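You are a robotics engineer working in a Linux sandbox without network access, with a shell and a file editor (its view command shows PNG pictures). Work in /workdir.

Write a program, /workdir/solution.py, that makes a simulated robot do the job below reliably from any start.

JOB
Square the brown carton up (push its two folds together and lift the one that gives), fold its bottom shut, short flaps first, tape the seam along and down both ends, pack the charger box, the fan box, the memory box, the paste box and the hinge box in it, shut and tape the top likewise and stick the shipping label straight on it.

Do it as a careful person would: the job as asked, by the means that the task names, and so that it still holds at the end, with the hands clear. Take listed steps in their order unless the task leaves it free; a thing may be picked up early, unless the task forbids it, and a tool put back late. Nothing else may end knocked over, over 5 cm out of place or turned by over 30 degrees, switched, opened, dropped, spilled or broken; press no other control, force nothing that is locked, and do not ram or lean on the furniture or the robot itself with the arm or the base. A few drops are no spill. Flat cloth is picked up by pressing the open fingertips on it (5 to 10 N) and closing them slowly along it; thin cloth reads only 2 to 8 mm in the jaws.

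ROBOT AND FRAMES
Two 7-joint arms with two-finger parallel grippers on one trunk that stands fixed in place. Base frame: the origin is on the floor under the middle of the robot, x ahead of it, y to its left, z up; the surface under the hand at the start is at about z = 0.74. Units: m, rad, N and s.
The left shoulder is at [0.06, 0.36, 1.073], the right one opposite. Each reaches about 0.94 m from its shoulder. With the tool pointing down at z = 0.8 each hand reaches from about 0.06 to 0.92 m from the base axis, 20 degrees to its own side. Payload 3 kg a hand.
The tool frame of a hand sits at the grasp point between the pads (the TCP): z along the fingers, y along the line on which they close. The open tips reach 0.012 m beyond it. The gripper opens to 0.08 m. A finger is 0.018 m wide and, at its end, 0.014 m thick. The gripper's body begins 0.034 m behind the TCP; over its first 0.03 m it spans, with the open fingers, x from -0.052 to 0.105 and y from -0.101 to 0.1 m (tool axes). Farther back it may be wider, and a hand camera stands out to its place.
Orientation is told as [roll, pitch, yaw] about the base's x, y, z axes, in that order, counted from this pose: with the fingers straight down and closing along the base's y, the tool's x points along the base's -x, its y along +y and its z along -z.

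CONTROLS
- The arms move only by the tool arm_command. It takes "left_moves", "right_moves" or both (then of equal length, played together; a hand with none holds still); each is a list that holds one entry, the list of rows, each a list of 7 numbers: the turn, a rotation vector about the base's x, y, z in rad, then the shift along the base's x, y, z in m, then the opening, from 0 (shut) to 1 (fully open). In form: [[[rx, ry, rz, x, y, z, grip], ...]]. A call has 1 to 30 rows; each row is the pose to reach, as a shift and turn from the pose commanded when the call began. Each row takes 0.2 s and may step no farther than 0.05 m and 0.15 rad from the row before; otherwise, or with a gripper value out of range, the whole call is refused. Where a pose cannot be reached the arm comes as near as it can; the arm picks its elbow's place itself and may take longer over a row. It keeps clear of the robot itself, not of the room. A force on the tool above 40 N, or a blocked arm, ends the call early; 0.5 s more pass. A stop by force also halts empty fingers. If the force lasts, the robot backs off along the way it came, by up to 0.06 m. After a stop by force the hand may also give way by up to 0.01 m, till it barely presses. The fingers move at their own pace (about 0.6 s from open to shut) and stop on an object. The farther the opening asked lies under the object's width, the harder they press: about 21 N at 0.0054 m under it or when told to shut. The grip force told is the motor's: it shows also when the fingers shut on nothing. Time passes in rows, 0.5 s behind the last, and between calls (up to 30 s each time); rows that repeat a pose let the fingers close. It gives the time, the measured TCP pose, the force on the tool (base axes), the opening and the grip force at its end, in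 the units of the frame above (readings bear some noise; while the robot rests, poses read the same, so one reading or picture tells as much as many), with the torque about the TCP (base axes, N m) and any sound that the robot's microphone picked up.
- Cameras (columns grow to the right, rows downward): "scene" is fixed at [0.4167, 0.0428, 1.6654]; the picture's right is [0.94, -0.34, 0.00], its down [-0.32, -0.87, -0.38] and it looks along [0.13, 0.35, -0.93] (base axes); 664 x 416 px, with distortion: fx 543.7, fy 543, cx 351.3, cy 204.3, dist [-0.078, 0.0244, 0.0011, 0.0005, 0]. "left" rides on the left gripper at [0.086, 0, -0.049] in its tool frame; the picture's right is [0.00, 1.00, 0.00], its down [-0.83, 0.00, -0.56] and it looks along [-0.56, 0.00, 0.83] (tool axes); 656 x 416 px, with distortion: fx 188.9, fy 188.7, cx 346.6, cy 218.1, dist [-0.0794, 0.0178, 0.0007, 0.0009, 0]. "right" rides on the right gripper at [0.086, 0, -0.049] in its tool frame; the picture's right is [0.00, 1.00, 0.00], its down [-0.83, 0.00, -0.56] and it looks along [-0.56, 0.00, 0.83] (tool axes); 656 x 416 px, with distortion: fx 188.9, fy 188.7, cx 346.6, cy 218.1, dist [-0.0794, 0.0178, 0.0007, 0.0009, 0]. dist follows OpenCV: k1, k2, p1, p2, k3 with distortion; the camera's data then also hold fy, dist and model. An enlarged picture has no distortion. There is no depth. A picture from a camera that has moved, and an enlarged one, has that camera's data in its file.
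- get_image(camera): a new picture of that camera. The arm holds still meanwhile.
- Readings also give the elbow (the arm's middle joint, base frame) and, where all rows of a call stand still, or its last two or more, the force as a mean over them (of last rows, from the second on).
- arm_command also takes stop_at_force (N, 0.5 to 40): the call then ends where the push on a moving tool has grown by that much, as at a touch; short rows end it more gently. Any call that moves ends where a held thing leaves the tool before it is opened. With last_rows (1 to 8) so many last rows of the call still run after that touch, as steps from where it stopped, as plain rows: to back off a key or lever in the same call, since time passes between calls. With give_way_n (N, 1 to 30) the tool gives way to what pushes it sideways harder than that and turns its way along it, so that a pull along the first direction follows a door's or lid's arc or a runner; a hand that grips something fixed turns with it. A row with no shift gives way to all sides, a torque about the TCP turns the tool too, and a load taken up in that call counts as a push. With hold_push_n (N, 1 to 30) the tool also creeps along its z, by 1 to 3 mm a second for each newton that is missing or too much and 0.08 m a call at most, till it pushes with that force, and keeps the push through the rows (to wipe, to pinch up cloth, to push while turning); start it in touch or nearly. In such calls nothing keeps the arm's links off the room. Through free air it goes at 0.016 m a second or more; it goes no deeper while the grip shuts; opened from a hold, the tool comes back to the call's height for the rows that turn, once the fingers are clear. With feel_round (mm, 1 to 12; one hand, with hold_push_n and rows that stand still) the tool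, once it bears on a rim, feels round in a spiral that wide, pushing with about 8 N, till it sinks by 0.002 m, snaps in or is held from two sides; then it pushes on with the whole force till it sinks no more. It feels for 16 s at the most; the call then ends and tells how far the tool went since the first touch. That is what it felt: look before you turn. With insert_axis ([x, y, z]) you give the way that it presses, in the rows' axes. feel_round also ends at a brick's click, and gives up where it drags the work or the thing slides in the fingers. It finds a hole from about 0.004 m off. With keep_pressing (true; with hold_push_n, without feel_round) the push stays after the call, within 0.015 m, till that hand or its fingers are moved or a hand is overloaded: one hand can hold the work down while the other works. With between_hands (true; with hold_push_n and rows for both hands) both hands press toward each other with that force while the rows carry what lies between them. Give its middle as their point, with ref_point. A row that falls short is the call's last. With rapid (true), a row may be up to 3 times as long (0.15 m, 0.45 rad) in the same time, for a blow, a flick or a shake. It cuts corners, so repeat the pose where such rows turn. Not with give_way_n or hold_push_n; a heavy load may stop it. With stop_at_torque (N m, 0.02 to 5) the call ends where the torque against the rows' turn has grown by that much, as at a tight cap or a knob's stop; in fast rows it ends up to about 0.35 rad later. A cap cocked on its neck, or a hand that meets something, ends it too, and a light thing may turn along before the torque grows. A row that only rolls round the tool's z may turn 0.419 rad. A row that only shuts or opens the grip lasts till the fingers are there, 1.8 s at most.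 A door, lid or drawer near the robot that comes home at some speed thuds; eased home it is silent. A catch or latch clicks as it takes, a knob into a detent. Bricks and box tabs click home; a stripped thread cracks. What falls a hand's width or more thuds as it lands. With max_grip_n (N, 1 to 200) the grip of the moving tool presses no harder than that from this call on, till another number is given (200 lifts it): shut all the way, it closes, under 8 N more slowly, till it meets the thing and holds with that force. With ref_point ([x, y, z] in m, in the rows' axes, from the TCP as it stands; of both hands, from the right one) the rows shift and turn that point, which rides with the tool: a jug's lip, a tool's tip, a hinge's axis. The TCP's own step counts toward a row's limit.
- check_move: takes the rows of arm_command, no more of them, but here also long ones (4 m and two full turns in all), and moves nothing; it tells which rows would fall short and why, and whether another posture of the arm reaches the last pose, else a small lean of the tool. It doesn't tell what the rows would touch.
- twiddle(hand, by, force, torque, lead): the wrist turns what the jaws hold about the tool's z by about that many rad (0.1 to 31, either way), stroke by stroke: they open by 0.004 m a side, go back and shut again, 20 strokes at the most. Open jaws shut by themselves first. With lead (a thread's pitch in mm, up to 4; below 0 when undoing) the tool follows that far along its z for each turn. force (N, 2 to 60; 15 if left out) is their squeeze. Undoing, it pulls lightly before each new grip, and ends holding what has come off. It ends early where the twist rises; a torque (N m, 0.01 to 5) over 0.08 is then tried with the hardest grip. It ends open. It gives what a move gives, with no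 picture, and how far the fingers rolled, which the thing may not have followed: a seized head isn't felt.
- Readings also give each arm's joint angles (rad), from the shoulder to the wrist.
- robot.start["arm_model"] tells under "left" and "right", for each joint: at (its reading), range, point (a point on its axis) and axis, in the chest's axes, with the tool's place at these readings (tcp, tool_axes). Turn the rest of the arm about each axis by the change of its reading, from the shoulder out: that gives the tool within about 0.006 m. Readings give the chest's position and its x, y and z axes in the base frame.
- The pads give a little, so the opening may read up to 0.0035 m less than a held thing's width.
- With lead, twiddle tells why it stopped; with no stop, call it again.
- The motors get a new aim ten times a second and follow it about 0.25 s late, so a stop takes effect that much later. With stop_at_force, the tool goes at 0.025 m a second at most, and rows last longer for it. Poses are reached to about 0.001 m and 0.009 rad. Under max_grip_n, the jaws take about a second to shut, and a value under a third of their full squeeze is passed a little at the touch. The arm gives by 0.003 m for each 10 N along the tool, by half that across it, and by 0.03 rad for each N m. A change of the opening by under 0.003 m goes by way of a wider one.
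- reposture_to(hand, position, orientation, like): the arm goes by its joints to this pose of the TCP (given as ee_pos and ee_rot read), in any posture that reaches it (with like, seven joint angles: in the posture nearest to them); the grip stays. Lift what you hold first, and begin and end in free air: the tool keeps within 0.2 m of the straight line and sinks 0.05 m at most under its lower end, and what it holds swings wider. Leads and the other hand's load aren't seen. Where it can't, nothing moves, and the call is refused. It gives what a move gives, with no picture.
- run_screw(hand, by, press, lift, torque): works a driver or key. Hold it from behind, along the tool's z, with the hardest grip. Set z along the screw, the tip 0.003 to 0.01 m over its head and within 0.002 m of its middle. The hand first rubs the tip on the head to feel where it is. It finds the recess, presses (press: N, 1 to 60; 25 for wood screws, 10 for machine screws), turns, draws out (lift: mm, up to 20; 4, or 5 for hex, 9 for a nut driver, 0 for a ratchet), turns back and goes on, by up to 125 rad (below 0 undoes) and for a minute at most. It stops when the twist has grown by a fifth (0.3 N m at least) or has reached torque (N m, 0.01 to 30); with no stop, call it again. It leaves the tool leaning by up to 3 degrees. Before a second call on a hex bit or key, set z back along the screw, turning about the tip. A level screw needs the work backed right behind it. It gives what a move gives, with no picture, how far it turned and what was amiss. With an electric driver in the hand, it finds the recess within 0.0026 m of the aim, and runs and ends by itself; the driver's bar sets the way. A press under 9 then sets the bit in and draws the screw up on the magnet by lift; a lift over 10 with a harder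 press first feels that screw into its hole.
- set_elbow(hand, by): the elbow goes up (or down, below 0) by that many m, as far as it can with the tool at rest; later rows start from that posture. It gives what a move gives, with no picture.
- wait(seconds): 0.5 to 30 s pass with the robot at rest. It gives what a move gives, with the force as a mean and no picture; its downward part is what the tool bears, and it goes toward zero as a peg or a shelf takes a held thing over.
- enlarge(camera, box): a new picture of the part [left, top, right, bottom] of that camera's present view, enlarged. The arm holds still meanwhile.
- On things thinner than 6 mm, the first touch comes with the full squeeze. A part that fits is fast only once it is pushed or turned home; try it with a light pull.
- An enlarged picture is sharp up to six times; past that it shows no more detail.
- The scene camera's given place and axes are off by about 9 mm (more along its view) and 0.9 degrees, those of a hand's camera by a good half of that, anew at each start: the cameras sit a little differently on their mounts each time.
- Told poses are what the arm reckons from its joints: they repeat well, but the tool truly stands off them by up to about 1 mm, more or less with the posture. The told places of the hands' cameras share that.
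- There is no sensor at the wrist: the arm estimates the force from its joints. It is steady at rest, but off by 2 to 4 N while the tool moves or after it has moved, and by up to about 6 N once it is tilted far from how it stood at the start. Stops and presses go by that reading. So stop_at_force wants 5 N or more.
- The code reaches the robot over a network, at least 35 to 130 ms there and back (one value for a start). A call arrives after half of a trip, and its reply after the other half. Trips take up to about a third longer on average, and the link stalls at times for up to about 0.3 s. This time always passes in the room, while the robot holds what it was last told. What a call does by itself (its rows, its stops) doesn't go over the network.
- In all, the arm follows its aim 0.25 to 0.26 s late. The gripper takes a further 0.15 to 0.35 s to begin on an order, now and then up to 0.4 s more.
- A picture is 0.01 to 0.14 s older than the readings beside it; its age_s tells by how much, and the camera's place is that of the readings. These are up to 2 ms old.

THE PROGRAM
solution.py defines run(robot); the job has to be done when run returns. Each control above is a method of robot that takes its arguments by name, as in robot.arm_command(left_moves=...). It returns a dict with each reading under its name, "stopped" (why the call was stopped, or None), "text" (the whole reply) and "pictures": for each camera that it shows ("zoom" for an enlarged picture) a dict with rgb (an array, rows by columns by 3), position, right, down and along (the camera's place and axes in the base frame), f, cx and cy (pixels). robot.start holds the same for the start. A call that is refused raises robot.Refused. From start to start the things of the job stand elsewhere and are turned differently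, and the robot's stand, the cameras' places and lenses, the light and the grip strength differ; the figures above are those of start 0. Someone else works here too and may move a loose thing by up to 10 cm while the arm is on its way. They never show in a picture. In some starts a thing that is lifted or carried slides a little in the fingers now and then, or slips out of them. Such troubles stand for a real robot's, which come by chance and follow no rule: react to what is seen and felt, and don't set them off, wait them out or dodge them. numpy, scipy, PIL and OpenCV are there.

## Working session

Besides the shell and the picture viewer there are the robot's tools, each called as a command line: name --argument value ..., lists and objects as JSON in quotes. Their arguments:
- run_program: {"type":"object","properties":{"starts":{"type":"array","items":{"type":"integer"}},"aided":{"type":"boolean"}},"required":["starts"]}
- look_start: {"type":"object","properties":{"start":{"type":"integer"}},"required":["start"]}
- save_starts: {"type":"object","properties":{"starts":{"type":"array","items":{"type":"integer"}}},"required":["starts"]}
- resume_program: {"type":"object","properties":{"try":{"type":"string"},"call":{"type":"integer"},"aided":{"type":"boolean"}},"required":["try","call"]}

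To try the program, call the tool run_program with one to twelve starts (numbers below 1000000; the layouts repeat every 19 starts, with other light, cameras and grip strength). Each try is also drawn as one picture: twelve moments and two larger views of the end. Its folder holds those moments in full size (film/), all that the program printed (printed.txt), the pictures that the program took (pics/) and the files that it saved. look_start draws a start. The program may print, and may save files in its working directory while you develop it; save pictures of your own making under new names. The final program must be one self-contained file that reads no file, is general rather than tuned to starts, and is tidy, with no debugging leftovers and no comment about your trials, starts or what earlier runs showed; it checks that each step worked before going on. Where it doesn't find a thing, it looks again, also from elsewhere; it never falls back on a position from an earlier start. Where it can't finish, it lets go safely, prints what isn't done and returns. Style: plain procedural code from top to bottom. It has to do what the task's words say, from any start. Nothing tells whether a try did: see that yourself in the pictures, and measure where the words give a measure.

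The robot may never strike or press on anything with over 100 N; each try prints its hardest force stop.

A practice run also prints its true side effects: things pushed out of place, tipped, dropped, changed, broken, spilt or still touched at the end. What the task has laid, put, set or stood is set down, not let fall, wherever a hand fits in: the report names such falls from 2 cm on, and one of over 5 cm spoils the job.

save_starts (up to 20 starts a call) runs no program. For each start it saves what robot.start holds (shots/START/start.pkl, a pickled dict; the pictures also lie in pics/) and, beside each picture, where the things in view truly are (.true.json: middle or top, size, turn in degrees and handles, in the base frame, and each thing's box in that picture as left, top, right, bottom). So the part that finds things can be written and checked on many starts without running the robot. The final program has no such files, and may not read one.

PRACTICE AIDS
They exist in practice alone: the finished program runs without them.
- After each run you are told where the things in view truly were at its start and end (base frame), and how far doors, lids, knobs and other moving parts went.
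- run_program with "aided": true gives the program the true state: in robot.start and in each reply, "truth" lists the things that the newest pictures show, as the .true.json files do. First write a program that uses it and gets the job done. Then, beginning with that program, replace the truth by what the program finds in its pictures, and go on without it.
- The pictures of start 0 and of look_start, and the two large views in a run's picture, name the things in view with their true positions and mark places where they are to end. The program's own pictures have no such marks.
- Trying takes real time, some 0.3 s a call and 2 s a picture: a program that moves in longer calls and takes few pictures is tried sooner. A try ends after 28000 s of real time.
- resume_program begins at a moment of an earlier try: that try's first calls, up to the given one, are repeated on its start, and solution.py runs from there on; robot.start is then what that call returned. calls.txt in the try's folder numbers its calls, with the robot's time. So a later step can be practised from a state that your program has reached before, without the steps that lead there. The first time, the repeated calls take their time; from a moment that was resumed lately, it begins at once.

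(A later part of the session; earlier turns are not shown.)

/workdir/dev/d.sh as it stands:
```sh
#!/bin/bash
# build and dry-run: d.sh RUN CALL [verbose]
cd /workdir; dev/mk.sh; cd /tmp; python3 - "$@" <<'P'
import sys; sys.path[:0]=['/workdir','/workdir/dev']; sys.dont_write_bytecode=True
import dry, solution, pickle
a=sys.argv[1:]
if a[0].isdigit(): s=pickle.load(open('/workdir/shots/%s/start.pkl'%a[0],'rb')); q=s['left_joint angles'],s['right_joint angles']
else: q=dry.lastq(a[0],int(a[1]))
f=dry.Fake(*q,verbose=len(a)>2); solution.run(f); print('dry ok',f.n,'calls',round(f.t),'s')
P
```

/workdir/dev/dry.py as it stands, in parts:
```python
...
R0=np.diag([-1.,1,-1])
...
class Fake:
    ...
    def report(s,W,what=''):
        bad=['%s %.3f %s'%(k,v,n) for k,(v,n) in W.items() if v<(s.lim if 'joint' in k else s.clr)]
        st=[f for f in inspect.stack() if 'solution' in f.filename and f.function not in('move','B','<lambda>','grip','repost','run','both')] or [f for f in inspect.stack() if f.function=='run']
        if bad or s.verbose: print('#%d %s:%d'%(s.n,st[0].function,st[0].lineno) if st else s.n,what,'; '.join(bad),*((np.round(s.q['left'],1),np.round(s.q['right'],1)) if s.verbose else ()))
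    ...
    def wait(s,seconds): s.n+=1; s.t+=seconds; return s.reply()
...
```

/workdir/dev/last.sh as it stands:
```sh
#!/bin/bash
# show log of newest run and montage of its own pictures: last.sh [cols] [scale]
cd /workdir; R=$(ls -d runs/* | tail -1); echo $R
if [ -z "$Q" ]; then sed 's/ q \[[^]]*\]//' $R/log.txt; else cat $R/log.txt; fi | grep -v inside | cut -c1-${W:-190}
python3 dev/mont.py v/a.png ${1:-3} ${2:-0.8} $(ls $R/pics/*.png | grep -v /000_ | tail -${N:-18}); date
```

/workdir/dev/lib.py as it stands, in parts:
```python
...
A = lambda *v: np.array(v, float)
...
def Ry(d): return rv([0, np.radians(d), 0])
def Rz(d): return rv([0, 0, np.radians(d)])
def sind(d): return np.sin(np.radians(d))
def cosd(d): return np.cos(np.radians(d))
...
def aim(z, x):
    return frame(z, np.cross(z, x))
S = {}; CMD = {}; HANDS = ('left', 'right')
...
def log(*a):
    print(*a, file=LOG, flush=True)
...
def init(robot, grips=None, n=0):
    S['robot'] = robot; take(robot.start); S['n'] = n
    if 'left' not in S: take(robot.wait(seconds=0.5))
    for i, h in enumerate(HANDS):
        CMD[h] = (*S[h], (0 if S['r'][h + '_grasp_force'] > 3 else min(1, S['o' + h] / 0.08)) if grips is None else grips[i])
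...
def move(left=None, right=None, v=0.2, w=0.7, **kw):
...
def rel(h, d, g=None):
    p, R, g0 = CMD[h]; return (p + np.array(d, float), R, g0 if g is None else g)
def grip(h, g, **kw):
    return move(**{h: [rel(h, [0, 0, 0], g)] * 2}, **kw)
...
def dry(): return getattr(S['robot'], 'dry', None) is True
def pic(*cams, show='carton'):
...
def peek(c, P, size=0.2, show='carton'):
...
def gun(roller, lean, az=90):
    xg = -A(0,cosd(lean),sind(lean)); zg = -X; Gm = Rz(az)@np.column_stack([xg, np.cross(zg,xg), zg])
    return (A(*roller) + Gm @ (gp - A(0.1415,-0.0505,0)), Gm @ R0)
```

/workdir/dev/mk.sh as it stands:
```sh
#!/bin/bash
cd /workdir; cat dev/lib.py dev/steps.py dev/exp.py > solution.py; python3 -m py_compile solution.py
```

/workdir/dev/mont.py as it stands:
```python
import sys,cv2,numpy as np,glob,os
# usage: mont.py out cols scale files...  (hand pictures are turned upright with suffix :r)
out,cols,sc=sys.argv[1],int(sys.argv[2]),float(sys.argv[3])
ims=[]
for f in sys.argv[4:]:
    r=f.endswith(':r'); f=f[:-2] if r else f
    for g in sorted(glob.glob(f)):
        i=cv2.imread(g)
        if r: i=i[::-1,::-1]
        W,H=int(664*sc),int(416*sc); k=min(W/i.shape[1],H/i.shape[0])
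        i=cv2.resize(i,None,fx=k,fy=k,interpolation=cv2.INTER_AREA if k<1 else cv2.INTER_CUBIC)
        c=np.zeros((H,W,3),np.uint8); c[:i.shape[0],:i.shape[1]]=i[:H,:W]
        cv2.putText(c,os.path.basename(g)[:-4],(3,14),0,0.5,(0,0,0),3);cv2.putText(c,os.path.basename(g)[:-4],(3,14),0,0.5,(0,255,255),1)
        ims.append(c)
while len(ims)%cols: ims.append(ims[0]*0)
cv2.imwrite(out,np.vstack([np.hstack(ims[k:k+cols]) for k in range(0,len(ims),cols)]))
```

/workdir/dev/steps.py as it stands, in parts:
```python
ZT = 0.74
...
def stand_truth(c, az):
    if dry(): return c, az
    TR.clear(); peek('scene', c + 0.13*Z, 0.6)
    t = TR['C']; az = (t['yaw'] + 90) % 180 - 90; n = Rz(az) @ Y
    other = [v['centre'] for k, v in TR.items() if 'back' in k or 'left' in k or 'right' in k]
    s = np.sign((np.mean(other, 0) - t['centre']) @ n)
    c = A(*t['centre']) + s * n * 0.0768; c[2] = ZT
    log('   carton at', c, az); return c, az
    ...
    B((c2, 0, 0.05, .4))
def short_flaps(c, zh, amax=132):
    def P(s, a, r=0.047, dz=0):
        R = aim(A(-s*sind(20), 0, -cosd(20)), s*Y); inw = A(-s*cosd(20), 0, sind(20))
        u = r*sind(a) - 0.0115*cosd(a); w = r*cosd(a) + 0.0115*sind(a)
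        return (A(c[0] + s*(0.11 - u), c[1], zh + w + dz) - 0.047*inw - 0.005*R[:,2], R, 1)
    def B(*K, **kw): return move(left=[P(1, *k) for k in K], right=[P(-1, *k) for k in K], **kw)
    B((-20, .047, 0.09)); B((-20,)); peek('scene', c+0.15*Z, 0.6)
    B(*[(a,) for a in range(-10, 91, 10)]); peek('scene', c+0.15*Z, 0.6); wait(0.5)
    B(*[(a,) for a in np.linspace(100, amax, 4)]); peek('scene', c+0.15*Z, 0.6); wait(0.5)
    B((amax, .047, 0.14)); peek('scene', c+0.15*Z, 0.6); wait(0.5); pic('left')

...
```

resume_program --try "012_start13" --call 49 --aided true

```text
start 13: the program crashed; ended at 94 s after 13 calls; force stops 0; side effects: px carton back bottom is still touched; px carton front bottom is still touched; picture: runs/013_start13/film.png
truly, at the start (base frame, m): brown carton middle [0.477, 0.163, 0.742], turned -69.0 degrees; charger box middle [0.714, 0.407, 0.755], turned -72.0 degrees; brown carton inside top [0.44, 0.149, 0.818], turned -69.0 degrees; fan box middle [0.739, 0.224, 0.751], turned -98.0 degrees; memory box middle [0.667, 0.14, 0.749], turned -83.0 degrees; paste box middle [0.739, 0.104, 0.752], turned -70.0 degrees; hinge box middle [0.735, -0.013, 0.752], turned 29.0 degrees; shipping label middle [0.48, 0.459, 0.815], turned -92.0 degrees; label feeder middle [0.506, 0.458, 0.777], turned -92.0 degrees; brown carton left top flap middle [0.538, 0.225, 0.748], turned to 0.0 degrees (shut 90.0, open 0.0); brown carton left wall middle [0.464, 0.196, 0.748], turned to 2.0 degrees (shut 90.0, open 0.0); brown carton back top flap middle [0.609, 0.054, 0.751], turned to 0.0 degrees (shut 90.0, open 0.0); brown carton front top flap middle [0.555, 0.194, 0.742], turned to 0.0 degrees (shut 90.0, open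 0.0); brown carton left bottom flap middle [0.389, 0.167, 0.748], turned to 0.0 degrees (shut 90.0, open 0.0); brown carton back wall middle [0.531, 0.024, 0.751], turned to 178.0 degrees (shut 90.0, open 0.0); red tape gun middle [0.552, -0.161, 0.769], turned 10.0 degrees
truly, at the end (base frame, m): brown carton middle [0.494, 0.141, 0.861], turned -180.0 degrees; charger box middle [0.714, 0.407, 0.755], turned -72.0 degrees; brown carton inside top [0.494, 0.064, 0.901], turned -180.0 degrees; fan box middle [0.739, 0.224, 0.751], turned -98.0 degrees; memory box middle [0.667, 0.14, 0.749], turned -83.0 degrees; paste box middle [0.739, 0.104, 0.752], turned -70.0 degrees; hinge box middle [0.735, -0.013, 0.752], turned 29.0 degrees; shipping label middle [0.48, 0.459, 0.815], turned -92.0 degrees; brown carton back bottom flap middle [0.494, 0.019, 0.928], turned to 56.6 degrees (shut 90.0, open 0.0); brown carton front bottom flap middle [0.494, 0.11, 0.93], turned to 53.6 degrees (shut 90.0, open 0.0); brown carton back wall middle [0.494, -0.012, 0.861], turned to 90.2 degrees (shut 90.0, open 0.0); brown carton left bottom flap middle [0.567, 0.065, 0.905], turned to 87.4 degrees (shut 90.0, open 0.0); brown carton right bottom flap middle [0.42, 0.064, 0.905], turned to 87.6 degrees (shut 90.0, open 0.0); brown carton left wall middle [0.606, 0.064, 0.861], turned to 89.8 degrees (shut 90.0, open 0.0); brown carton right wall middle [0.382, 0.064, 0.861], turned to 89.8 degrees (shut 90.0, open 0.0); brown carton back top flap middle [0.494, -0.012, 0.778], turned to 0.7 degrees (shut 90.0, open 0.0)
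truly, parts that move: brown carton left top flap turns from 90 (shut) to 0 (open) degrees: 0 at the start, 0 to 0 on the way, 0 at the end; brown carton left wall turns from 90 (shut) to 0 (open) degrees: 2 at the start, 2 to 89.8 on the way, 89.8 at the end; brown carton back top flap turns from 90 (shut) to 0 (open) degrees: 0 at the start, 0 to 1.2 on the way, 0.7 at the end; brown carton front top flap turns from 90 (shut) to 0 (open) degrees: 0 at the start, 0 to 1 on the way, 0.8 at the end; brown carton left bottom flap turns from 90 (shut) to 0 (open) degrees: 0 at the start, 0 to 146.1 on the way, 87.4 at the end; brown carton back wall turns from 90 (shut) to 0 (open) degrees: 178 at the start, 90.2 to 178 on the way, 90.2 at the end; brown carton right wall turns from 90 (shut) to 0 (open) degrees: 89.6 at the start, 85 to 89.8 on the way, 89.8 at the end; brown carton right bottom flap turns from 90 (shut) to 0 (open) degrees: 0 at the start, 0 to 140.9 on the way, 87.6 at the end
Traceback (most recent call last):
  File "solution.py", line 220, in run
    long_flaps(c, 0.907)
    ~~~~~~~~~~^^^^^^^^^^
  File "solution.py", line 206, in long_flaps
    B(*[(a,) for a in range(40, amax+1, 5)]); peek('scene', c+0.15*Z, 0.5); wait(0.5)
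    ~^^^^^^^^^^^^^^^^^^^^^^^^^^^^^^^^^^^^^^^
  File "solution.py", line 203, in B
    def B(*K, **kw): return move(left=[P(1, *k) for k in K], right=[P(-1, *k) for k in K], **kw)
                            ~~~~^^^^^^^^^^^^^^^^^^^^^^^^^^^^^^^^^^^^^^^^^^^^^^^^^^^^^^^^^^^^^^^^
  File "solution.py", line 63, in move
    if any('out of reach' in k for k in r) or (r['stopped'] and 'stop_at_force' not in kw): raise RuntimeError('move failed')
                                                                                            ^^^^^^^^^^^^^^^^^^^^^^^^^^^^^^^^^
RuntimeError: move failed
```

```bash
cd /workdir && N=6 dev/last.sh 3 0.7
```

```text
runs/013_start13
  peek#51 bbf=0.4 bw=91.5 fbf=1.0 lbf=67.6 ltf=0.0 lw=88.5 rbf=68.3 rtf=-0.0 rw=88.5
      C [0.494, 0.14, 0.861] yaw -179.0 tilt 90 [0.816, 0.907] 
   carton at [0.4953 0.0632 0.74  ] 1.0
#52 t80 l p [0.6226 0.0621 0.8681] err [-0.7 -1.1  1.4] 0.3 F [-1.0, 0.1, 2.0] o 0.08 
#52 t80 r p [0.3681 0.0635 0.8678] err [0.7 0.3 1.1] 0.4 F [0.3, 0.8, 2.7] o 0.08 
  peek#53 bbf=0.4 bw=91.5 fbf=1.0 lbf=146.1 ltf=0.0 lw=88.5 rbf=140.8 rtf=-0.0 rw=88.5
      C [0.494, 0.14, 0.861] yaw -179.0 tilt 90 [0.816, 0.907] 
#54 wait FL [-0.9, 0.1, 1.8] [0.0, 0.35, 0.08] FR [0.5, 1.3, 1.9] [-0.12, -0.4, 0.12]
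#55 t85 l p [0.6156 0.0628 1.0046] err [ 0.4 -0.4  1. ] 0.2 F [1.0, -2.5, -0.4] o 0.08 
#55 t85 r p [0.375  0.0633 1.0038] err [-0.5  0.1  0.2] 0.2 F [-1.1, 0.1, -1.4] o 0.08 
  peek#56 bbf=0.4 bw=91.7 fbf=1.0 lbf=84.5 ltf=0.0 lw=88.3 rbf=81.9 rtf=-0.0 rw=88.3
      C [0.494, 0.14, 0.861] yaw -179.0 tilt 90 [0.816, 0.907] 
#57 t87 l p [0.5998 0.1998 1.0608] err [-0.2 -0.2  0.8] 0.1 F [0.5, -0.7, -1.2] o 0.08 
#57 t87 r p [ 0.3895 -0.0803  1.0603] err [-0.5 -0.3  0.3] 0.2 F [-1.6, 1.3, 0.1] o 0.08 
#58 t88 l p [0.4959 0.1694 1.0423] err [0.6 0.1 0.2] 0.2 F [2.3, -0.1, -1.7] o 0.0559 
#58 t88 r p [ 0.4955 -0.0421  1.0421] err [0.2 0.7 0. ] 0.4 F [0.6, -0.2, -0.3] o 0.056 
#59 t90 l p [0.4955 0.1697 0.9523] err [0.2 0.4 0.2] 0.3 F [1.9, -0.4, -0.2] o 0.0559 
#59 t90 r p [ 0.4952 -0.0424  0.9524] err [-0.1  0.4  0.3] 0.4 F [-0.2, 0.8, 0.1] o 0.056 
#60 t92 l p [0.496  0.1347 0.9606] err [0.7 8.5 0.8] 0.3 F [0.1, 22.1, -1.8] o 0.056 
#60 t92 r p [ 0.4982 -0.0086  0.9595] err [ 2.9 -8.9 -0.3] 0.3 F [1.0, -24.2, -0.8] o 0.056 
  peek#61 bbf=23.5 bw=90.3 fbf=27.1 ftf=0.8 lbf=84.5 lw=89.7 rbf=83.1 rw=89.7
      C [0.495, 0.143, 0.865] yaw 180.0 tilt 91 [0.819, 0.911] 
#62 t94 l p [0.4958 0.1082 0.9514] err [ 0.5 18.7 28.2] 0.2 F [0.8, 4.8, 1.8] o 0.0559 
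#62 t94 r p [0.4961 0.0218 0.9477] err [  0.8 -15.1  24.5] 0.3 F [-1.0, -5.1, 4.3] o 0.056 
     left hand out of reach, approached as far as the arm can row 5 (row 5: the arm would meet the other arm; short by 0.005 m and 0.0 rad)
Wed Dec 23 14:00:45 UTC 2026
```

View /workdir/v/a.png

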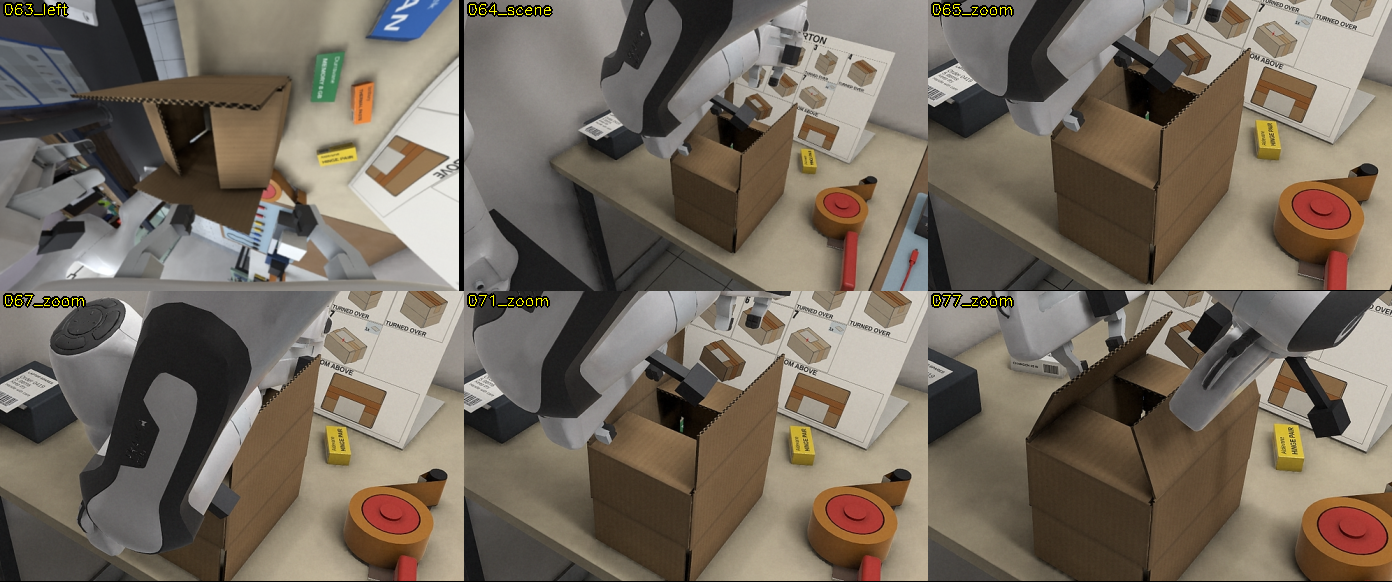

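```bash
cd /workdir && python3 - <<'E'
s=open('/workdir/dev/steps.py').read()
s=s[:s.index('def short_flaps')]
s+='''
def tip(P, n, R, g, finger=0):
    """tool pose with a fingertip (finger +-1 along tool y, 0 both) resting at P on a face with normal n"""
    ys = [s*(g*0.04 + d) for s in ((finger,) if finger else (1, -1)) for d in (0, 0.014)]
    K = np.array([(x, y, 0.0122) for x in (-0.009, 0.009) for y in ys]) @ R.T; m = K.mean(0)
    return (P - m - n * ((K - m) @ n).min(), R, g)
def short_flaps(c, zh, amax=158):
    def P(s, a, dz=0):
        t = np.interp(a, [90, 150], [20, 14]); r = np.interp(a, [60, 130], [0.047, 0.035])
        R = aim(A(-s*sind(t), 0, -cosd(t)), s*Y); d = A(-s*sind(a), 0, cosd(a)); n = A(s*cosd(a), 0, sind(a))
        return tip(A(c[0] + s*0.11, c[1], zh + dz) + r*d + 0.0035*n, n, R, 1, np.sign(-s*R[0, 1]))
    def B(*K, **kw): return move(left=[P(1, *k) for k in K], right=[P(-1, *k) for k in K], **kw)
    B((-20, 0.09), (-20,), *[(a,) for a in np.linspace(-10, amax, 15)]); peek('scene', c+0.15*Z, 0.6); wait(0.5)
    B((130,), (90,), (60, .08)); peek('scene', c+0.15*Z, 0.6)
def long_flaps(c, zh):
    def P(s, a, dz=0):
        t = np.interp(a, [0, 60], [25, 45]); r = np.interp(a, [45, 75], [0.06, 0.04])
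        R = aim(A(0, -s*sind(t), -cosd(t)), s*Y); d = A(0, -s*sind(a), cosd(a)); n = A(0, s*cosd(a), sind(a))
        return tip(A(c[0], c[1] + s*0.075, zh + dz) + r*d + 0.0035*n, n, R, 0.4)
    def B(*K, **kw): return move(left=[P(1, *k) for k in K], right=[P(-1, *k) for k in K], **kw)
    B((-20, 0.08), (-20,), *[(a,) for a in range(-10, 31, 5)]); peek('scene', c+0.15*Z, 0.5)
    B((35,), (40,)); B(*[(a,) for a in range(45, 91, 5)]); peek('scene', c+0.15*Z, 0.5)
    B((94,), (98,)); peek('scene', c+0.15*Z, 0.5); B((87,))
    top = A(c[0], c[1], zh + 0.0055)
    def L(x, y, psi, t, roll, g): return tip(top + A(x, y, 0), Z, Rz(psi) @ Ry(roll) @ aim(A(0, -sind(t), -cosd(t)), Y), g, 1)
    def Rr(x, y, psi, t): return tip(top + A(x, y, 0), Z, Rz(psi) @ aim(A(0, sind(t), -cosd(t)), -Y), 0.4)
    ks = np.arange(1, 13) / 12
    move(left=[L(0.023 - 0.1*k, 0.035 - 0.005*k, 90*k, 45 - 25*k, 10*min(1, 3*k), 0.4 + 0.18*k) for k in ks], right=[Rr(0.07*k, -0.035, 20*k, 45) for k in ks])
    peek('scene', c+0.15*Z, 0.5)
    p, R, g = L(-0.077, 0.03, 90, 20, 0, 0.58); move(left=(p - 0.005*Z, R, g))
    move(right=rel('right', (0, -0.08, 0.08))); peek('scene', c+0.15*Z, 0.5); pic('left', 'right')
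'''
open('/workdir/dev/steps.py','w').write(s)
E
sed -i "s/if v<(s.lim if 'joint' in k else s.clr)/if v<(s.lim if 'joint' in k else 0.08 if k=='arms' else s.clr)/" dev/dry.py
cat > dev/exp.py <<'E'
def run(robot):
    init(robot, (.4, .4), 36)
    c, az = stand_truth(A(0.49, 0.06, ZT), 0)
    short_flaps(c + A(0.002, 0.001, 0), 0.9035); c, az = stand_truth(c, 0)
    move(left=(c + A(0.1, 0.12, 0.31), CMD['left'][1]), right=(c + A(-0.1, -0.12, 0.31), CMD['right'][1]))
    long_flaps(c, 0.907)
E
dev/d.sh 012_start13 36
```

```text
#1 short_flaps:199  arms 0.076 wrist/wrist
#3 short_flaps:200  arms 0.079 hand/hand
#10 long_flaps:214  arms 0.076 hand/hand
#11 long_flaps:216  arms 0.070 hand/hand
dry ok 12 calls 26 s
```

resume_program --try "012_start13" --call 36 --aided true

```text
start 13: the program crashed; ended at 80 s after 12 calls; force stops 1, the hardest at 48 N; side effects: px carton back bottom is still touched; px carton front bottom is still touched; picture: runs/014_start13/film.png
truly, at the start (base frame, m): brown carton middle [0.477, 0.163, 0.742], turned -69.0 degrees; charger box middle [0.714, 0.407, 0.755], turned -72.0 degrees; brown carton inside top [0.44, 0.149, 0.818], turned -69.0 degrees; fan box middle [0.739, 0.224, 0.751], turned -98.0 degrees; memory box middle [0.667, 0.14, 0.749], turned -83.0 degrees; paste box middle [0.739, 0.104, 0.752], turned -70.0 degrees; hinge box middle [0.735, -0.013, 0.752], turned 29.0 degrees; shipping label middle [0.48, 0.459, 0.815], turned -92.0 degrees; label feeder middle [0.506, 0.458, 0.777], turned -92.0 degrees; brown carton left top flap middle [0.538, 0.225, 0.748], turned to 0.0 degrees (shut 90.0, open 0.0); brown carton left wall middle [0.464, 0.196, 0.748], turned to 2.0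 degrees (shut 90.0, open 0.0); brown carton back top flap middle [0.609, 0.054, 0.751], turned to 0.0 degrees (shut 90.0, open 0.0); brown carton front top flap middle [0.555, 0.194, 0.742], turned to 0.0 degrees (shut 90.0, open 0.0); brown carton left bottom flap middle [0.389, 0.167, 0.748], turned to 0.0 degrees (shut 90.0, open 0.0); brown carton back wall middle [0.531, 0.024, 0.751], turned to 178.0 degrees (shut 90.0, open 0.0); red tape gun middle [0.552, -0.161, 0.769], turned 10.0 degrees
truly, at the end (base frame, m): brown carton middle [0.5, 0.14, 0.862], turned 180.0 degrees; charger box middle [0.714, 0.407, 0.755], turned -72.0 degrees; memory box middle [0.667, 0.14, 0.749], turned -83.0 degrees; paste box middle [0.739, 0.104, 0.752], turned -70.0 degrees; hinge box middle [0.735, -0.013, 0.752], turned 29.0 degrees; shipping label middle [0.48, 0.459, 0.815], turned -92.0 degrees; brown carton front bottom flap middle [0.5, 0.128, 0.944], turned to 18.0 degrees (shut 90.0, open 0.0); brown carton back bottom flap middle [0.5, -0.002, 0.943], turned to 18.1 degrees (shut 90.0, open 0.0); brown carton back wall middle [0.5, -0.014, 0.861], turned to 90.1 degrees (shut 90.0, open 0.0); brown carton left bottom flap middle [0.574, 0.063, 0.91], turned to 80.8 degrees (shut 90.0, open 0.0); brown carton right bottom flap middle [0.426, 0.063, 0.909], turned to 81.1 degrees (shut 90.0, open 0.0); brown carton left wall middle [0.612, 0.063, 0.862], turned to 89.9 degrees (shut 90.0, open 0.0); brown carton right wall middle [0.388, 0.063, 0.862], turned to 89.9 degrees (shut 90.0, open 0.0); brown carton front top flap middle [0.5, 0.139, 0.778], turned to 1.0 degrees (shut 90.0, open 0.0); brown carton back top flap middle [0.5, -0.013, 0.778], turned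 to 0.9 degrees (shut 90.0, open 0.0); brown carton left top flap middle [0.612, 0.063, 0.782], turned to 0.0 degrees (shut 90.0, open 0.0)
truly, parts that move: brown carton left top flap turns from 90 (shut) to 0 (open) degrees: 0 at the start, 0 to 0 on the way, 0 at the end; brown carton left wall turns from 90 (shut) to 0 (open) degrees: 2 at the start, 2 to 89.9 on the way, 89.9 at the end; brown carton back top flap turns from 90 (shut) to 0 (open) degrees: 0 at the start, 0 to 1.4 on the way, 0.9 at the end; brown carton front top flap turns from 90 (shut) to 0 (open) degrees: 0 at the start, 0 to 1 on the way, 1 at the end; brown carton left bottom flap turns from 90 (shut) to 0 (open) degrees: 0 at the start, 0 to 146.3 on the way, 80.8 at the end; brown carton back wall turns from 90 (shut) to 0 (open) degrees: 178 at the start, 90.1 to 178 on the way, 90.1 at the end; brown carton right wall turns from 90 (shut) to 0 (open) degrees: 89.6 at the start, 85 to 89.9 on the way, 89.9 at the end; brown carton right bottom flap turns from 90 (shut) to 0 (open) degrees: 0 at the start, 0 to 149 on the way, 81.1 at the end
Traceback (most recent call last):
  File "solution.py", line 223, in run
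    long_flaps(c, 0.907)
    ~~~~~~~~~~^^^^^^^^^^
  File "solution.py", line 208, in long_flaps
    B((35,), (40,)); B(*[(a,) for a in range(45, 91, 5)]); peek('scene', c+0.15*Z, 0.5)
    ~^^^^^^^^^^^^^^
  File "solution.py", line 206, in B
    def B(*K, **kw): return move(left=[P(1, *k) for k in K], right=[P(-1, *k) for k in K], **kw)
                            ~~~~^^^^^^^^^^^^^^^^^^^^^^^^^^^^^^^^^^^^^^^^^^^^^^^^^^^^^^^^^^^^^^^^
  File "solution.py", line 63, in move
    if any('out of reach' in k for k in r) or (r['stopped'] and 'stop_at_force' not in kw): raise RuntimeError('move failed')
                                                                                            ^^^^^^^^^^^^^^^^^^^^^^^^^^^^^^^^^
RuntimeError: move failed
```

```bash
cd /workdir && N=6 dev/last.sh 3 0.7
```

```text
runs/014_start13
  peek#38 bbf=0.4 btf=0.8 bw=95.0 fbf=1.0 ftf=0.9 lbf=0.0 ltf=0.0 lw=85.0 rbf=0.0 rw=85.0
      C [0.492, 0.138, 0.861] yaw 180.0 tilt 90 [0.816, 0.907] 
   carton at [0.492  0.0612 0.74  ] 0.0
#39 t70 l p [0.6291 0.0614 0.8772] err [-0.7 -0.8  1.8] 0.2 F [-2.4, 0.0, 2.2] o 0.08 
#39 t70 r p [0.3604 0.0621 0.8778] err [ 2.2 -0.1  2.4] 0.7 F [3.8, 3.4, 6.0] o 0.08 
  peek#40 bbf=0.4 btf=1.4 bw=91.1 fbf=1.0 lbf=146.3 ltf=0.0 lw=88.9 rbf=149.0 rtf=-0.0 rw=88.9
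      C [0.497, 0.14, 0.861] yaw 180.0 tilt 90 [0.816, 0.907] 
#41 wait FL [-1.9, -0.4, 1.6] [0.07, 0.3, 0.14] FR [3.8, 3.3, 5.9] [-0.34, -0.06, 0.15]
#42 t73 l p [0.6143 0.0614 1.0067] err [ 0.3 -0.8  0.2] 0.2 F [0.1, -0.2, -0.7] o 0.08 
#42 t73 r p [0.3735 0.0622 1.007 ] err [-0.5 -0.   0.5] 0.4 F [-0.7, 1.1, 0.4] o 0.08 
  peek#43 bbf=0.4 btf=1.4 bw=91.1 fbf=1.0 lbf=79.7 ltf=0.0 lw=88.9 rbf=81.0 rtf=-0.0 rw=88.9
      C [0.497, 0.14, 0.861] yaw 180.0 tilt 90 [0.816, 0.907] 
  peek#44 bbf=0.4 btf=1.4 bw=91.1 fbf=1.0 lbf=79.7 ltf=0.0 lw=88.9 rbf=81.0 rtf=-0.0 rw=88.9
      C [0.497, 0.14, 0.861] yaw 180.0 tilt 90 [0.816, 0.907] 
   carton at [0.497  0.0632 0.74  ] 0.0
#45 t75 l p [0.5972 0.183  1.0501] err [ 0.2 -0.2  0.1] 0.2 F [-0.2, -1.6, -0.7] o 0.08 
#45 t75 r p [ 0.3967 -0.0573  1.0502] err [-0.3 -0.5  0.2] 0.3 F [-0.8, 3.3, -0.8] o 0.08 
#46 t79 l p [0.5004 0.1339 0.9756] err [ 3.4 12.4  3. ] 0.7 F [-0.2, 30.6, 3.1] o 0.0322 
#46 t79 r p [ 0.5018 -0.0083  0.975 ] err [  4.8 -13.2   2.4] 0.8 F [-0.3, -30.7, 5.4] o 0.0315 
  peek#47 bbf=19.2 btf=0.9 bw=90.1 fbf=19.2 ftf=0.7 lbf=80.8 ltf=0.0 lw=89.9 rbf=81.2 rw=89.9
      C [0.498, 0.14, 0.861] yaw 180.0 tilt 90 [0.816, 0.907] 
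#48 t80 l p [0.5021 0.1357 0.976 ] err [ 5.1 24.4 10. ] 2.3 F [3.0, 7.7, -0.9] o 0.0322 stopped in row 2 (right hand): the force on the tool passed its limit at 48 N (the readings are from a
#48 t80 r p [ 0.504  -0.0095  0.9752] err [  7.  -24.6   9.2] 2.2 F [0.2, -7.2, 0.1] o 0.0315 stopped in row 2 (right hand): the force on the tool passed its limit at 48 N (the readings are 
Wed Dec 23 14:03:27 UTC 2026
```

View /workdir/v/a.png

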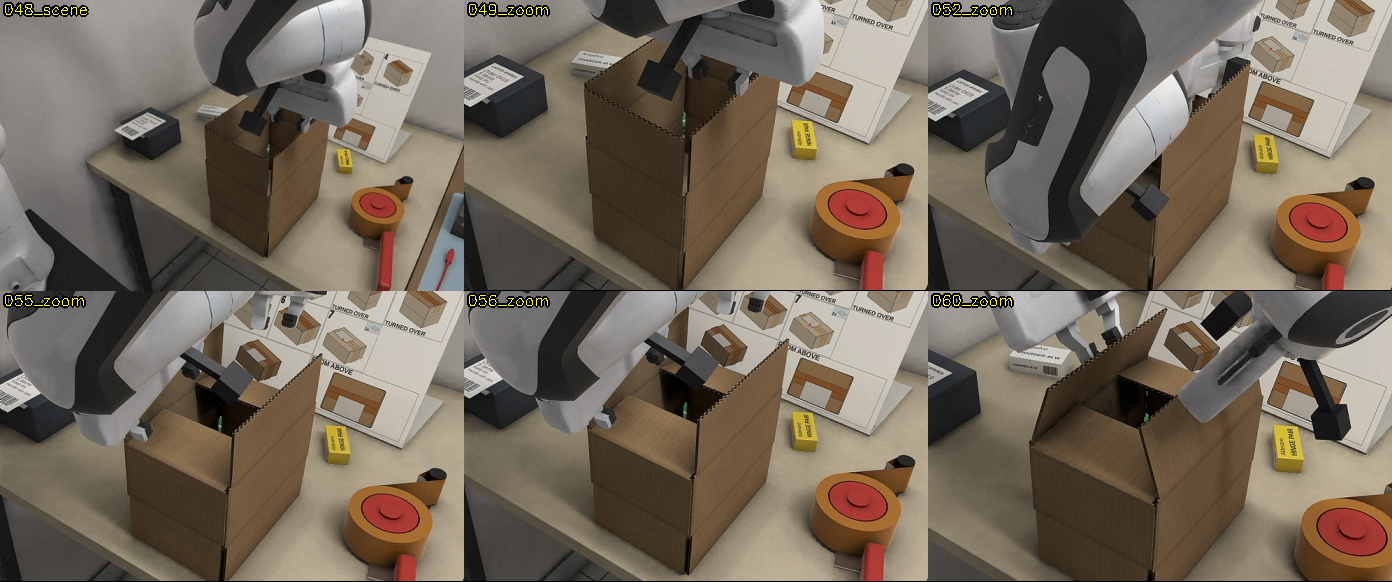

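```bash
cd /workdir && python3 - <<'E'
s=open('/workdir/dev/steps.py').read()
s=s.replace("def short_flaps(c, zh, amax=158):","def short_flaps(c, zh, amax=158, skip=False):")
s=s.replace("    B((-20, 0.09), (-20,), *[(a,) for a in np.linspace(-10, amax, 15)]); peek('scene', c+0.15*Z, 0.6); wait(0.5)\n","    if not skip: B((-20, 0.09), (-20,), *[(a,) for a in np.linspace(-10, amax, 15)]); peek('scene', c+0.15*Z, 0.6)\n    wait(20)\n")
s=s[:s.index("    B((94,), (98,))")]+'''    B((94,), (98,)); peek('scene', c+0.15*Z, 0.5); wait(10); B((70,), (45,), (30, .05)); peek('scene', c+0.15*Z, 0.5)
'''
open('/workdir/dev/steps.py','w').write(s)
E
cat > dev/exp.py <<'E'
def run(robot):
    init(robot, (1, 1), 41)
    c = A(0.497, 0.0622, ZT)
    short_flaps(c, 0.9035, skip=True); wait(10); c, az = stand_truth(c, 0)
    move(left=(c + A(0.1, 0.12, 0.31), CMD['left'][1]), right=(c + A(-0.1, -0.12, 0.31), CMD['right'][1]))
    long_flaps(c, 0.907)
E
dev/d.sh 014_start13 41
```

```text
#2 short_flaps:201  arms 0.079 hand/hand
dry ok 10 calls 53 s
```

resume_program --try "014_start13" --call 41 --aided true

```text
start 13: the program ran to its end; ended at 127 s after 17 calls; force stops 0; side effects: none; picture: runs/015_start13/film.png
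truly, at the start (base frame, m): brown carton middle [0.477, 0.163, 0.742], turned -69.0 degrees; charger box middle [0.714, 0.407, 0.755], turned -72.0 degrees; brown carton inside top [0.44, 0.149, 0.818], turned -69.0 degrees; fan box middle [0.739, 0.224, 0.751], turned -98.0 degrees; memory box middle [0.667, 0.14, 0.749], turned -83.0 degrees; paste box middle [0.739, 0.104, 0.752], turned -70.0 degrees; hinge box middle [0.735, -0.013, 0.752], turned 29.0 degrees; shipping label middle [0.48, 0.459, 0.815], turned -92.0 degrees; label feeder middle [0.506, 0.458, 0.777], turned -92.0 degrees; brown carton left top flap middle [0.538, 0.225, 0.748], turned to 0.0 degrees (shut 90.0, open 0.0); brown carton left wall middle [0.464, 0.196, 0.748], turned to 2.0 degrees (shut 90.0, open 0.0); brown carton back top flap middle [0.609, 0.054, 0.751], turned to 0.0 degrees (shut 90.0, open 0.0); brown carton front top flap middle [0.555, 0.194, 0.742], turned to 0.0 degrees (shut 90.0, open 0.0); brown carton left bottom flap middle [0.389, 0.167, 0.748], turned to 0.0 degrees (shut 90.0, open 0.0); brown carton back wall middle [0.531, 0.024, 0.751], turned to 178.0 degrees (shut 90.0, open 0.0); red tape gun middle [0.552, -0.161, 0.769], turned 10.0 degrees
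truly, at the end (base frame, m): brown carton middle [0.499, 0.139, 0.861], turned -179.0 degrees; charger box middle [0.714, 0.407, 0.755], turned -72.0 degrees; brown carton inside top [0.5, 0.062, 0.901], turned -179.0 degrees; fan box middle [0.739, 0.224, 0.751], turned -98.0 degrees; memory box middle [0.667, 0.14, 0.749], turned -83.0 degrees; paste box middle [0.739, 0.104, 0.752], turned -70.0 degrees; hinge box middle [0.735, -0.013, 0.752], turned 29.0 degrees; shipping label middle [0.48, 0.459, 0.815], turned -92.0 degrees; brown carton back bottom flap middle [0.494, 0.016, 0.93], turned to 53.1 degrees (shut 90.0, open 0.0); brown carton front bottom flap middle [0.5, 0.109, 0.93], turned to 53.1 degrees (shut 90.0, open 0.0); brown carton left bottom flap middle [0.571, 0.065, 0.904], turned to 88.8 degrees (shut 90.0, open 0.0); brown carton right bottom flap middle [0.423, 0.06, 0.903], turned to 90.8 degrees (shut 90.0, open 0.0); brown carton back wall middle [0.495, -0.015, 0.861], turned to 92.6 degrees (shut 90.0, open 0.0); brown carton right wall middle [0.385, 0.061, 0.861], turned to 87.4 degrees (shut 90.0, open 0.0); brown carton left wall middle [0.609, 0.063, 0.861], turned to 87.4 degrees (shut 90.0, open 0.0); brown carton back top flap middle [0.495, -0.014, 0.778], turned to 1.4 degrees (shut 90.0, open 0.0)
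truly, parts that move: brown carton left top flap turns from 90 (shut) to 0 (open) degrees: 0 at the start, 0 to 0 on the way, 0 at the end; brown carton left wall turns from 90 (shut) to 0 (open) degrees: 2 at the start, 2 to 88.9 on the way, 87.4 at the end; brown carton back top flap turns from 90 (shut) to 0 (open) degrees: 0 at the start, 0 to 1.4 on the way, 1.4 at the end; brown carton front top flap turns from 90 (shut) to 0 (open) degrees: 0 at the start, 0 to 0.9 on the way, 0.3 at the end; brown carton left bottom flap turns from 90 (shut) to 0 (open) degrees: 0 at the start, 0 to 146.5 on the way, 88.8 at the end; brown carton back wall turns from 90 (shut) to 0 (open) degrees: 178 at the start, 91.1 to 178 on the way, 92.6 at the end; brown carton back bottom flap turns from 90 (shut) to 0 (open) degrees: 0.4 at the start, 0.4 to 90.3 on the way, 53.1 at the end; brown carton front bottom flap turns from 90 (shut) to 0 (open) degrees: 1 at the start, 1 to 90.3 on the way, 53.1 at the end
```

```bash
cd /workdir && N=3 dev/last.sh 3 0.7
```

```text
runs/015_start13
#42 wait FL [-1.6, -0.3, 1.0] [0.06, 0.34, 0.13] FR [3.1, 3.2, 5.7] [-0.35, -0.09, 0.19]
#43 t94 l p [0.6181 0.063  1.0053] err [ 1.1  0.8 -1.2] 0.3 F [-0.8, 0.3, -1.4] o 0.08 
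#43 t94 r p [0.3748 0.062  1.0037] err [-2.2 -0.2 -2.8] 0.6 F [-1.8, 0.4, -0.4] o 0.08 
  peek#45 bbf=0.4 bw=91.4 fbf=1.0 lbf=88.8 ltf=0.0 lw=88.6 rbf=91.0 rtf=-0.0 rw=88.6
      C [0.498, 0.14, 0.861] yaw -180.0 tilt 90 [0.816, 0.907] 
#46 wait FL [-0.7, 0.4, -1.4] [0.06, -0.05, 0.07] FR [-1.5, 0.8, 0.3] [-0.26, -0.18, -0.15]
  peek#47 bbf=0.4 bw=91.4 fbf=1.0 lbf=88.8 ltf=0.0 lw=88.6 rbf=91.0 rtf=-0.0 rw=88.6
      C [0.498, 0.14, 0.861] yaw -180.0 tilt 90 [0.816, 0.907] 
   carton at [0.498  0.0632 0.74  ] 0.0
#48 t106 l p [0.5987 0.1838 1.0484] err [ 0.7  0.6 -1.6] 0.2 F [-1.0, -0.3, -1.3] o 0.08 
#48 t106 r p [ 0.3964 -0.0573  1.0474] err [-1.6 -0.5 -2.6] 0.6 F [-2.1, 0.4, -0.5] o 0.08 
#49 t110 l p [0.5004 0.1243 0.9715] err [ 2.4  2.8 -1.1] 0.9 F [2.5, 7.2, -0.6] o 0.0322 
#49 t110 r p [0.497  0.0022 0.9697] err [-1.  -2.7 -2.9] 0.5 F [-0.8, -6.7, 2.0] o 0.0315 
  peek#50 bbf=31.3 btf=1.2 bw=92.2 fbf=29.6 ftf=0.4 lbf=88.8 lw=87.8 rbf=90.9 rw=87.8
      C [0.502, 0.139, 0.865] yaw -179.0 tilt 90 [0.816, 0.914] 
#51 t111 l p [0.5005 0.1142 0.9647] err [ 2.5  2.9 -1.3] 0.7 F [2.1, 6.1, -0.7] o 0.0322 
#51 t111 r p [0.4968 0.013  0.9631] err [-1.2 -2.1 -2.9] 0.6 F [-0.5, -6.6, 1.5] o 0.0315 
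#52 t114 l p [0.5    0.1066 0.9266] err [ 2.  -0.2  1.1] 0.2 F [1.1, -0.3, 6.7] o 0.0322 
#52 t114 r p [0.4962 0.0208 0.9262] err [-1.8  1.2  0.7] 0.6 F [1.9, 2.9, 7.8] o 0.0315 
  peek#53 bbf=85.6 btf=1.3 bw=92.5 fbf=85.8 ftf=0.4 lbf=89.6 lw=87.5 rbf=90.8 rw=87.5
      C [0.5, 0.139, 0.861] yaw -179.0 tilt 90 [0.816, 0.907] 
#54 t115 l p [0.4998 0.1064 0.9238] err [1.8 0.7 3.2] 0.3 F [-1.3, 1.1, 13.2] o 0.0322 
#54 t115 r p [0.4962 0.0208 0.923 ] err [-1.8  0.1  2.4] 0.4 F [-0.9, -1.0, 11.8] o 0.0315 
  peek#55 bbf=90.3 btf=1.3 bw=92.5 fbf=90.3 ftf=0.3 lbf=90.1 lw=87.5 rbf=90.8 rw=87.5
      C [0.5, 0.139, 0.861] yaw -179.0 tilt 90 [0.816, 0.907] 
#56 wait FL [-1.2, 0.9, 12.9] [0.06, 0.17, 0.03] FR [-0.5, -0.6, 11.6] [-0.33, 0.11, 0.47]
#57 t127 l p [0.4992 0.1228 1.0201] err [ 1.2  1.3 -2.5] 0.5 F [2.3, -1.0, -1.7] o 0.0322 
#57 t127 r p [0.4961 0.0051 1.0198] err [-1.9  0.2 -2.8] 0.7 F [1.6, 1.8, -0.8] o 0.0315 
  peek#58 bbf=53.1 btf=1.4 bw=92.6 fbf=53.1 ftf=0.3 lbf=88.8 lw=87.4 rbf=90.8 rw=87.4
      C [0.499, 0.139, 0.861] yaw -179.0 tilt 90 [0.816, 0.907] 
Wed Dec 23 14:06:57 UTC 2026
```

```bash
cd /workdir
cat >> dev/steps.py <<'E'
def hold_pose(c, top, x, dz, y=0, t=15, g=0.55):
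    return tip(A(c[0] + x, c[1] + y, top + dz), Z, Ry(-t) @ R0, g)
def take_gun(gc, yaw):
    G = Rz(yaw); p = gc + G @ gp
    move(right=[(p + 0.25*Z, G @ R0, 0.55), (p + 0.06*Z, G @ R0), (p, G @ R0)]); grip('right', 0)
    move(right=(p + 0.3*Z, G @ R0))
def roller():
    p, R = S['right']; return p + R @ R0.T @ (A(0.1415, -0.0505, 0) - gp)
E
cat > dev/exp.py <<'E'
def run(robot):
    init(robot, (.4, .4), 58)
    c = A(0.497, 0.062, ZT); top = 0.9105
    move(left=(c + A(-0.07, 0.08, 0.31), R0), right=(A(0.5, -0.18, 1.05), R0))
    move(left=[hold_pose(c, top, -0.07, 0.07), hold_pose(c, top, -0.07, 0.04)])
    move(left=hold_pose(c, top, -0.07, -0.006), v=0.05); peek('scene', c+0.15*Z, 0.5)
    take_gun(A(0.552, -0.161, 0.769), 10)
    xw = c[0] + 0.1135
    def G(x, z, e): return gun((x, c[1], z), e)
    move(right=G(xw + 0.04, top + 0.06, 88)); move(right=G(xw + 0.02, top - 0.05, 88), v=0.1); wait(0.5)
    def step(*K, v=0.03):
        move(right=[G(*k) for k in K], v=v); wait(0.5); log('   roller', roller() - A(xw, c[1], top)); peek('scene', A(xw-0.05, c[1], top), 0.4, show='tape')
    step((xw + 0.007, top - 0.05, 88))
    step((xw + 0.007, top, 88))
    step(*[(xw + 0.007*cosd(a), top + 0.009*sind(a), 88 - a/5) for a in (30, 60, 90)])
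    step((xw - 0.06, top + 0.009, 70)); pic('left'); peek('left', A(xw, c[1], top), 0.15)
E
dev/d.sh 015_start13 58
```

```text
#4 take_gun:215  r gun 0.008 hand
#5 take_gun:215  r gun 0.008 hand
#14 step:230  arms 0.066 flange/hand
#16 step:230  arms 0.019 flange/hand
dry ok 17 calls 30 s
```

resume_program --try "015_start13" --call 58 --aided true

```text
start 13: the program crashed; ended at 136 s after 6 calls; force stops 1, the hardest at 61 N; side effects: px carton back bottom is still touched; px carton front bottom is still touched; px gun is still touched; picture: runs/016_start13/film.png
truly, at the start (base frame, m): brown carton middle [0.477, 0.163, 0.742], turned -69.0 degrees; charger box middle [0.714, 0.407, 0.755], turned -72.0 degrees; brown carton inside top [0.44, 0.149, 0.818], turned -69.0 degrees; fan box middle [0.739, 0.224, 0.751], turned -98.0 degrees; memory box middle [0.667, 0.14, 0.749], turned -83.0 degrees; paste box middle [0.739, 0.104, 0.752], turned -70.0 degrees; hinge box middle [0.735, -0.013, 0.752], turned 29.0 degrees; shipping label middle [0.48, 0.459, 0.815], turned -92.0 degrees; label feeder middle [0.506, 0.458, 0.777], turned -92.0 degrees; brown carton left top flap middle [0.538, 0.225, 0.748], turned to 0.0 degrees (shut 90.0, open 0.0); brown carton left wall middle [0.464, 0.196, 0.748], turned to 2.0 degrees (shut 90.0, open 0.0); brown carton back top flap middle [0.609, 0.054, 0.751], turned to 0.0 degrees (shut 90.0, open 0.0); brown carton front top flap middle [0.555, 0.194, 0.742], turned to 0.0 degrees (shut 90.0, open 0.0); brown carton left bottom flap middle [0.389, 0.167, 0.748], turned to 0.0 degrees (shut 90.0, open 0.0); brown carton back wall middle [0.531, 0.024, 0.751], turned to 178.0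 degrees (shut 90.0, open 0.0); red tape gun middle [0.552, -0.161, 0.769], turned 10.0 degrees
truly, at the end (base frame, m): brown carton middle [0.499, 0.141, 0.861], turned -179.0 degrees; brown carton inside top [0.5, 0.064, 0.901], turned -179.0 degrees; fan box middle [0.739, 0.224, 0.751], turned -98.0 degrees; memory box middle [0.667, 0.14, 0.749], turned -83.0 degrees; paste box middle [0.739, 0.104, 0.752], turned -70.0 degrees; hinge box middle [0.735, -0.013, 0.752], turned 29.0 degrees; shipping label middle [0.48, 0.459, 0.815], turned -92.0 degrees; brown carton right bottom flap middle [0.423, 0.061, 0.903], turned to 90.8 degrees (shut 90.0, open 0.0); red tape gun middle [0.553, -0.169, 0.769], turned 16.0 degrees; brown carton right wall middle [0.385, 0.062, 0.861], turned to 87.4 degrees (shut 90.0, open 0.0); brown carton back bottom flap middle [0.494, 0.025, 0.909], turned to 87.7 degrees (shut 90.0, open 0.0); brown carton front bottom flap middle [0.5, 0.102, 0.909], turned to 87.8 degrees (shut 90.0, open 0.0); brown carton back wall middle [0.495, -0.013, 0.861], turned to 92.6 degrees (shut 90.0, open 0.0); brown carton left bottom flap middle [0.571, 0.066, 0.903], turned to 89.6 degrees (shut 90.0, open 0.0); brown carton right top flap middle [0.385, 0.063, 0.781], turned to -0.0 degrees (shut 90.0, open 0.0); red plug middle [0.578, -0.311, 0.745], turned -90.0 degrees
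truly, parts that move: brown carton left top flap turns from 90 (shut) to 0 (open) degrees: 0 at the start, 0 to 0 on the way, 0 at the end; brown carton left wall turns from 90 (shut) to 0 (open) degrees: 2 at the start, 2 to 88.9 on the way, 87.4 at the end; brown carton back top flap turns from 90 (shut) to 0 (open) degrees: 0 at the start, 0 to 1.4 on the way, 0.6 at the end; brown carton front top flap turns from 90 (shut) to 0 (open) degrees: 0 at the start, 0 to 1.2 on the way, 1.2 at the end; brown carton left bottom flap turns from 90 (shut) to 0 (open) degrees: 0 at the start, 0 to 146.5 on the way, 89.6 at the end; brown carton back wall turns from 90 (shut) to 0 (open) degrees: 178 at the start, 91.1 to 178 on the way, 92.6 at the end; brown carton right wall turns from 90 (shut) to 0 (open) degrees: 88.9 at the start, 87.4 to 88.9 on the way, 87.4 at the end; brown carton right bottom flap turns from 90 (shut) to 0 (open) degrees: 149 at the start, 90.8 to 149.7 on the way, 90.8 at the end
Traceback (most recent call last):
  File "solution.py", line 225, in run
    take_gun(A(0.552, -0.161, 0.769), 10)
    ~~~~~~~~^^^^^^^^^^^^^^^^^^^^^^^^^^^^^
  File "solution.py", line 215, in take_gun
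    move(right=[(p + 0.25*Z, G @ R0, 0.55), (p + 0.06*Z, G @ R0), (p, G @ R0)]); grip('right', 0)
    ~~~~^^^^^^^^^^^^^^^^^^^^^^^^^^^^^^^^^^^^^^^^^^^^^^^^^^^^^^^^^^^^^^^^^^^^^^^
  File "solution.py", line 63, in move
    if any('out of reach' in k for k in r) or (r['stopped'] and 'stop_at_force' not in kw): raise RuntimeError('move failed')
                                                                                            ^^^^^^^^^^^^^^^^^^^^^^^^^^^^^^^^^
RuntimeError: move failed
```

```bash
cd /workdir && N=6 dev/last.sh 3 0.7
```

```text
runs/016_start13
#59 t130 l p [0.4275 0.1422 1.0501] err [0.5 0.2 0.1] 0.3 F [1.7, -2.3, -0.4] o 0.0322 
#59 t130 r p [ 0.5009 -0.1801  1.0499] err [ 0.9 -0.1 -0.1] 0.3 F [-0.6, 3.0, 0.4] o 0.0315 
#60 t131 l p [0.4246 0.0612 0.9652] err [ 0.8 -0.8  0.6] 0.5 F [0.8, -0.5, -0.4] o 0.0442 
#61 t133 l p [0.4252 0.0622 0.9225] err [1.4 0.2 3.9] 0.5 F [2.6, -0.5, 9.5] o 0.0437 
  peek#63 bbf=90.3 btf=0.6 bw=92.6 fbf=90.3 ftf=1.2 lbf=90.0 rbf=90.8 rtf=-0.0 rw=87.4
      C [0.499, 0.14, 0.861] yaw -179.0 tilt 90 [0.816, 0.907] 
#64 t136 r p [ 0.5165 -0.1847  0.7978] err [ 2.9  0.3 26.8] 0.2 F [-0.6, 1.8, 2.4] o 0.0436 stopped in row 9 (right hand): the force on the tool passed its limit at 61 N (the readings are fr
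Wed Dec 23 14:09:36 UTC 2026
```

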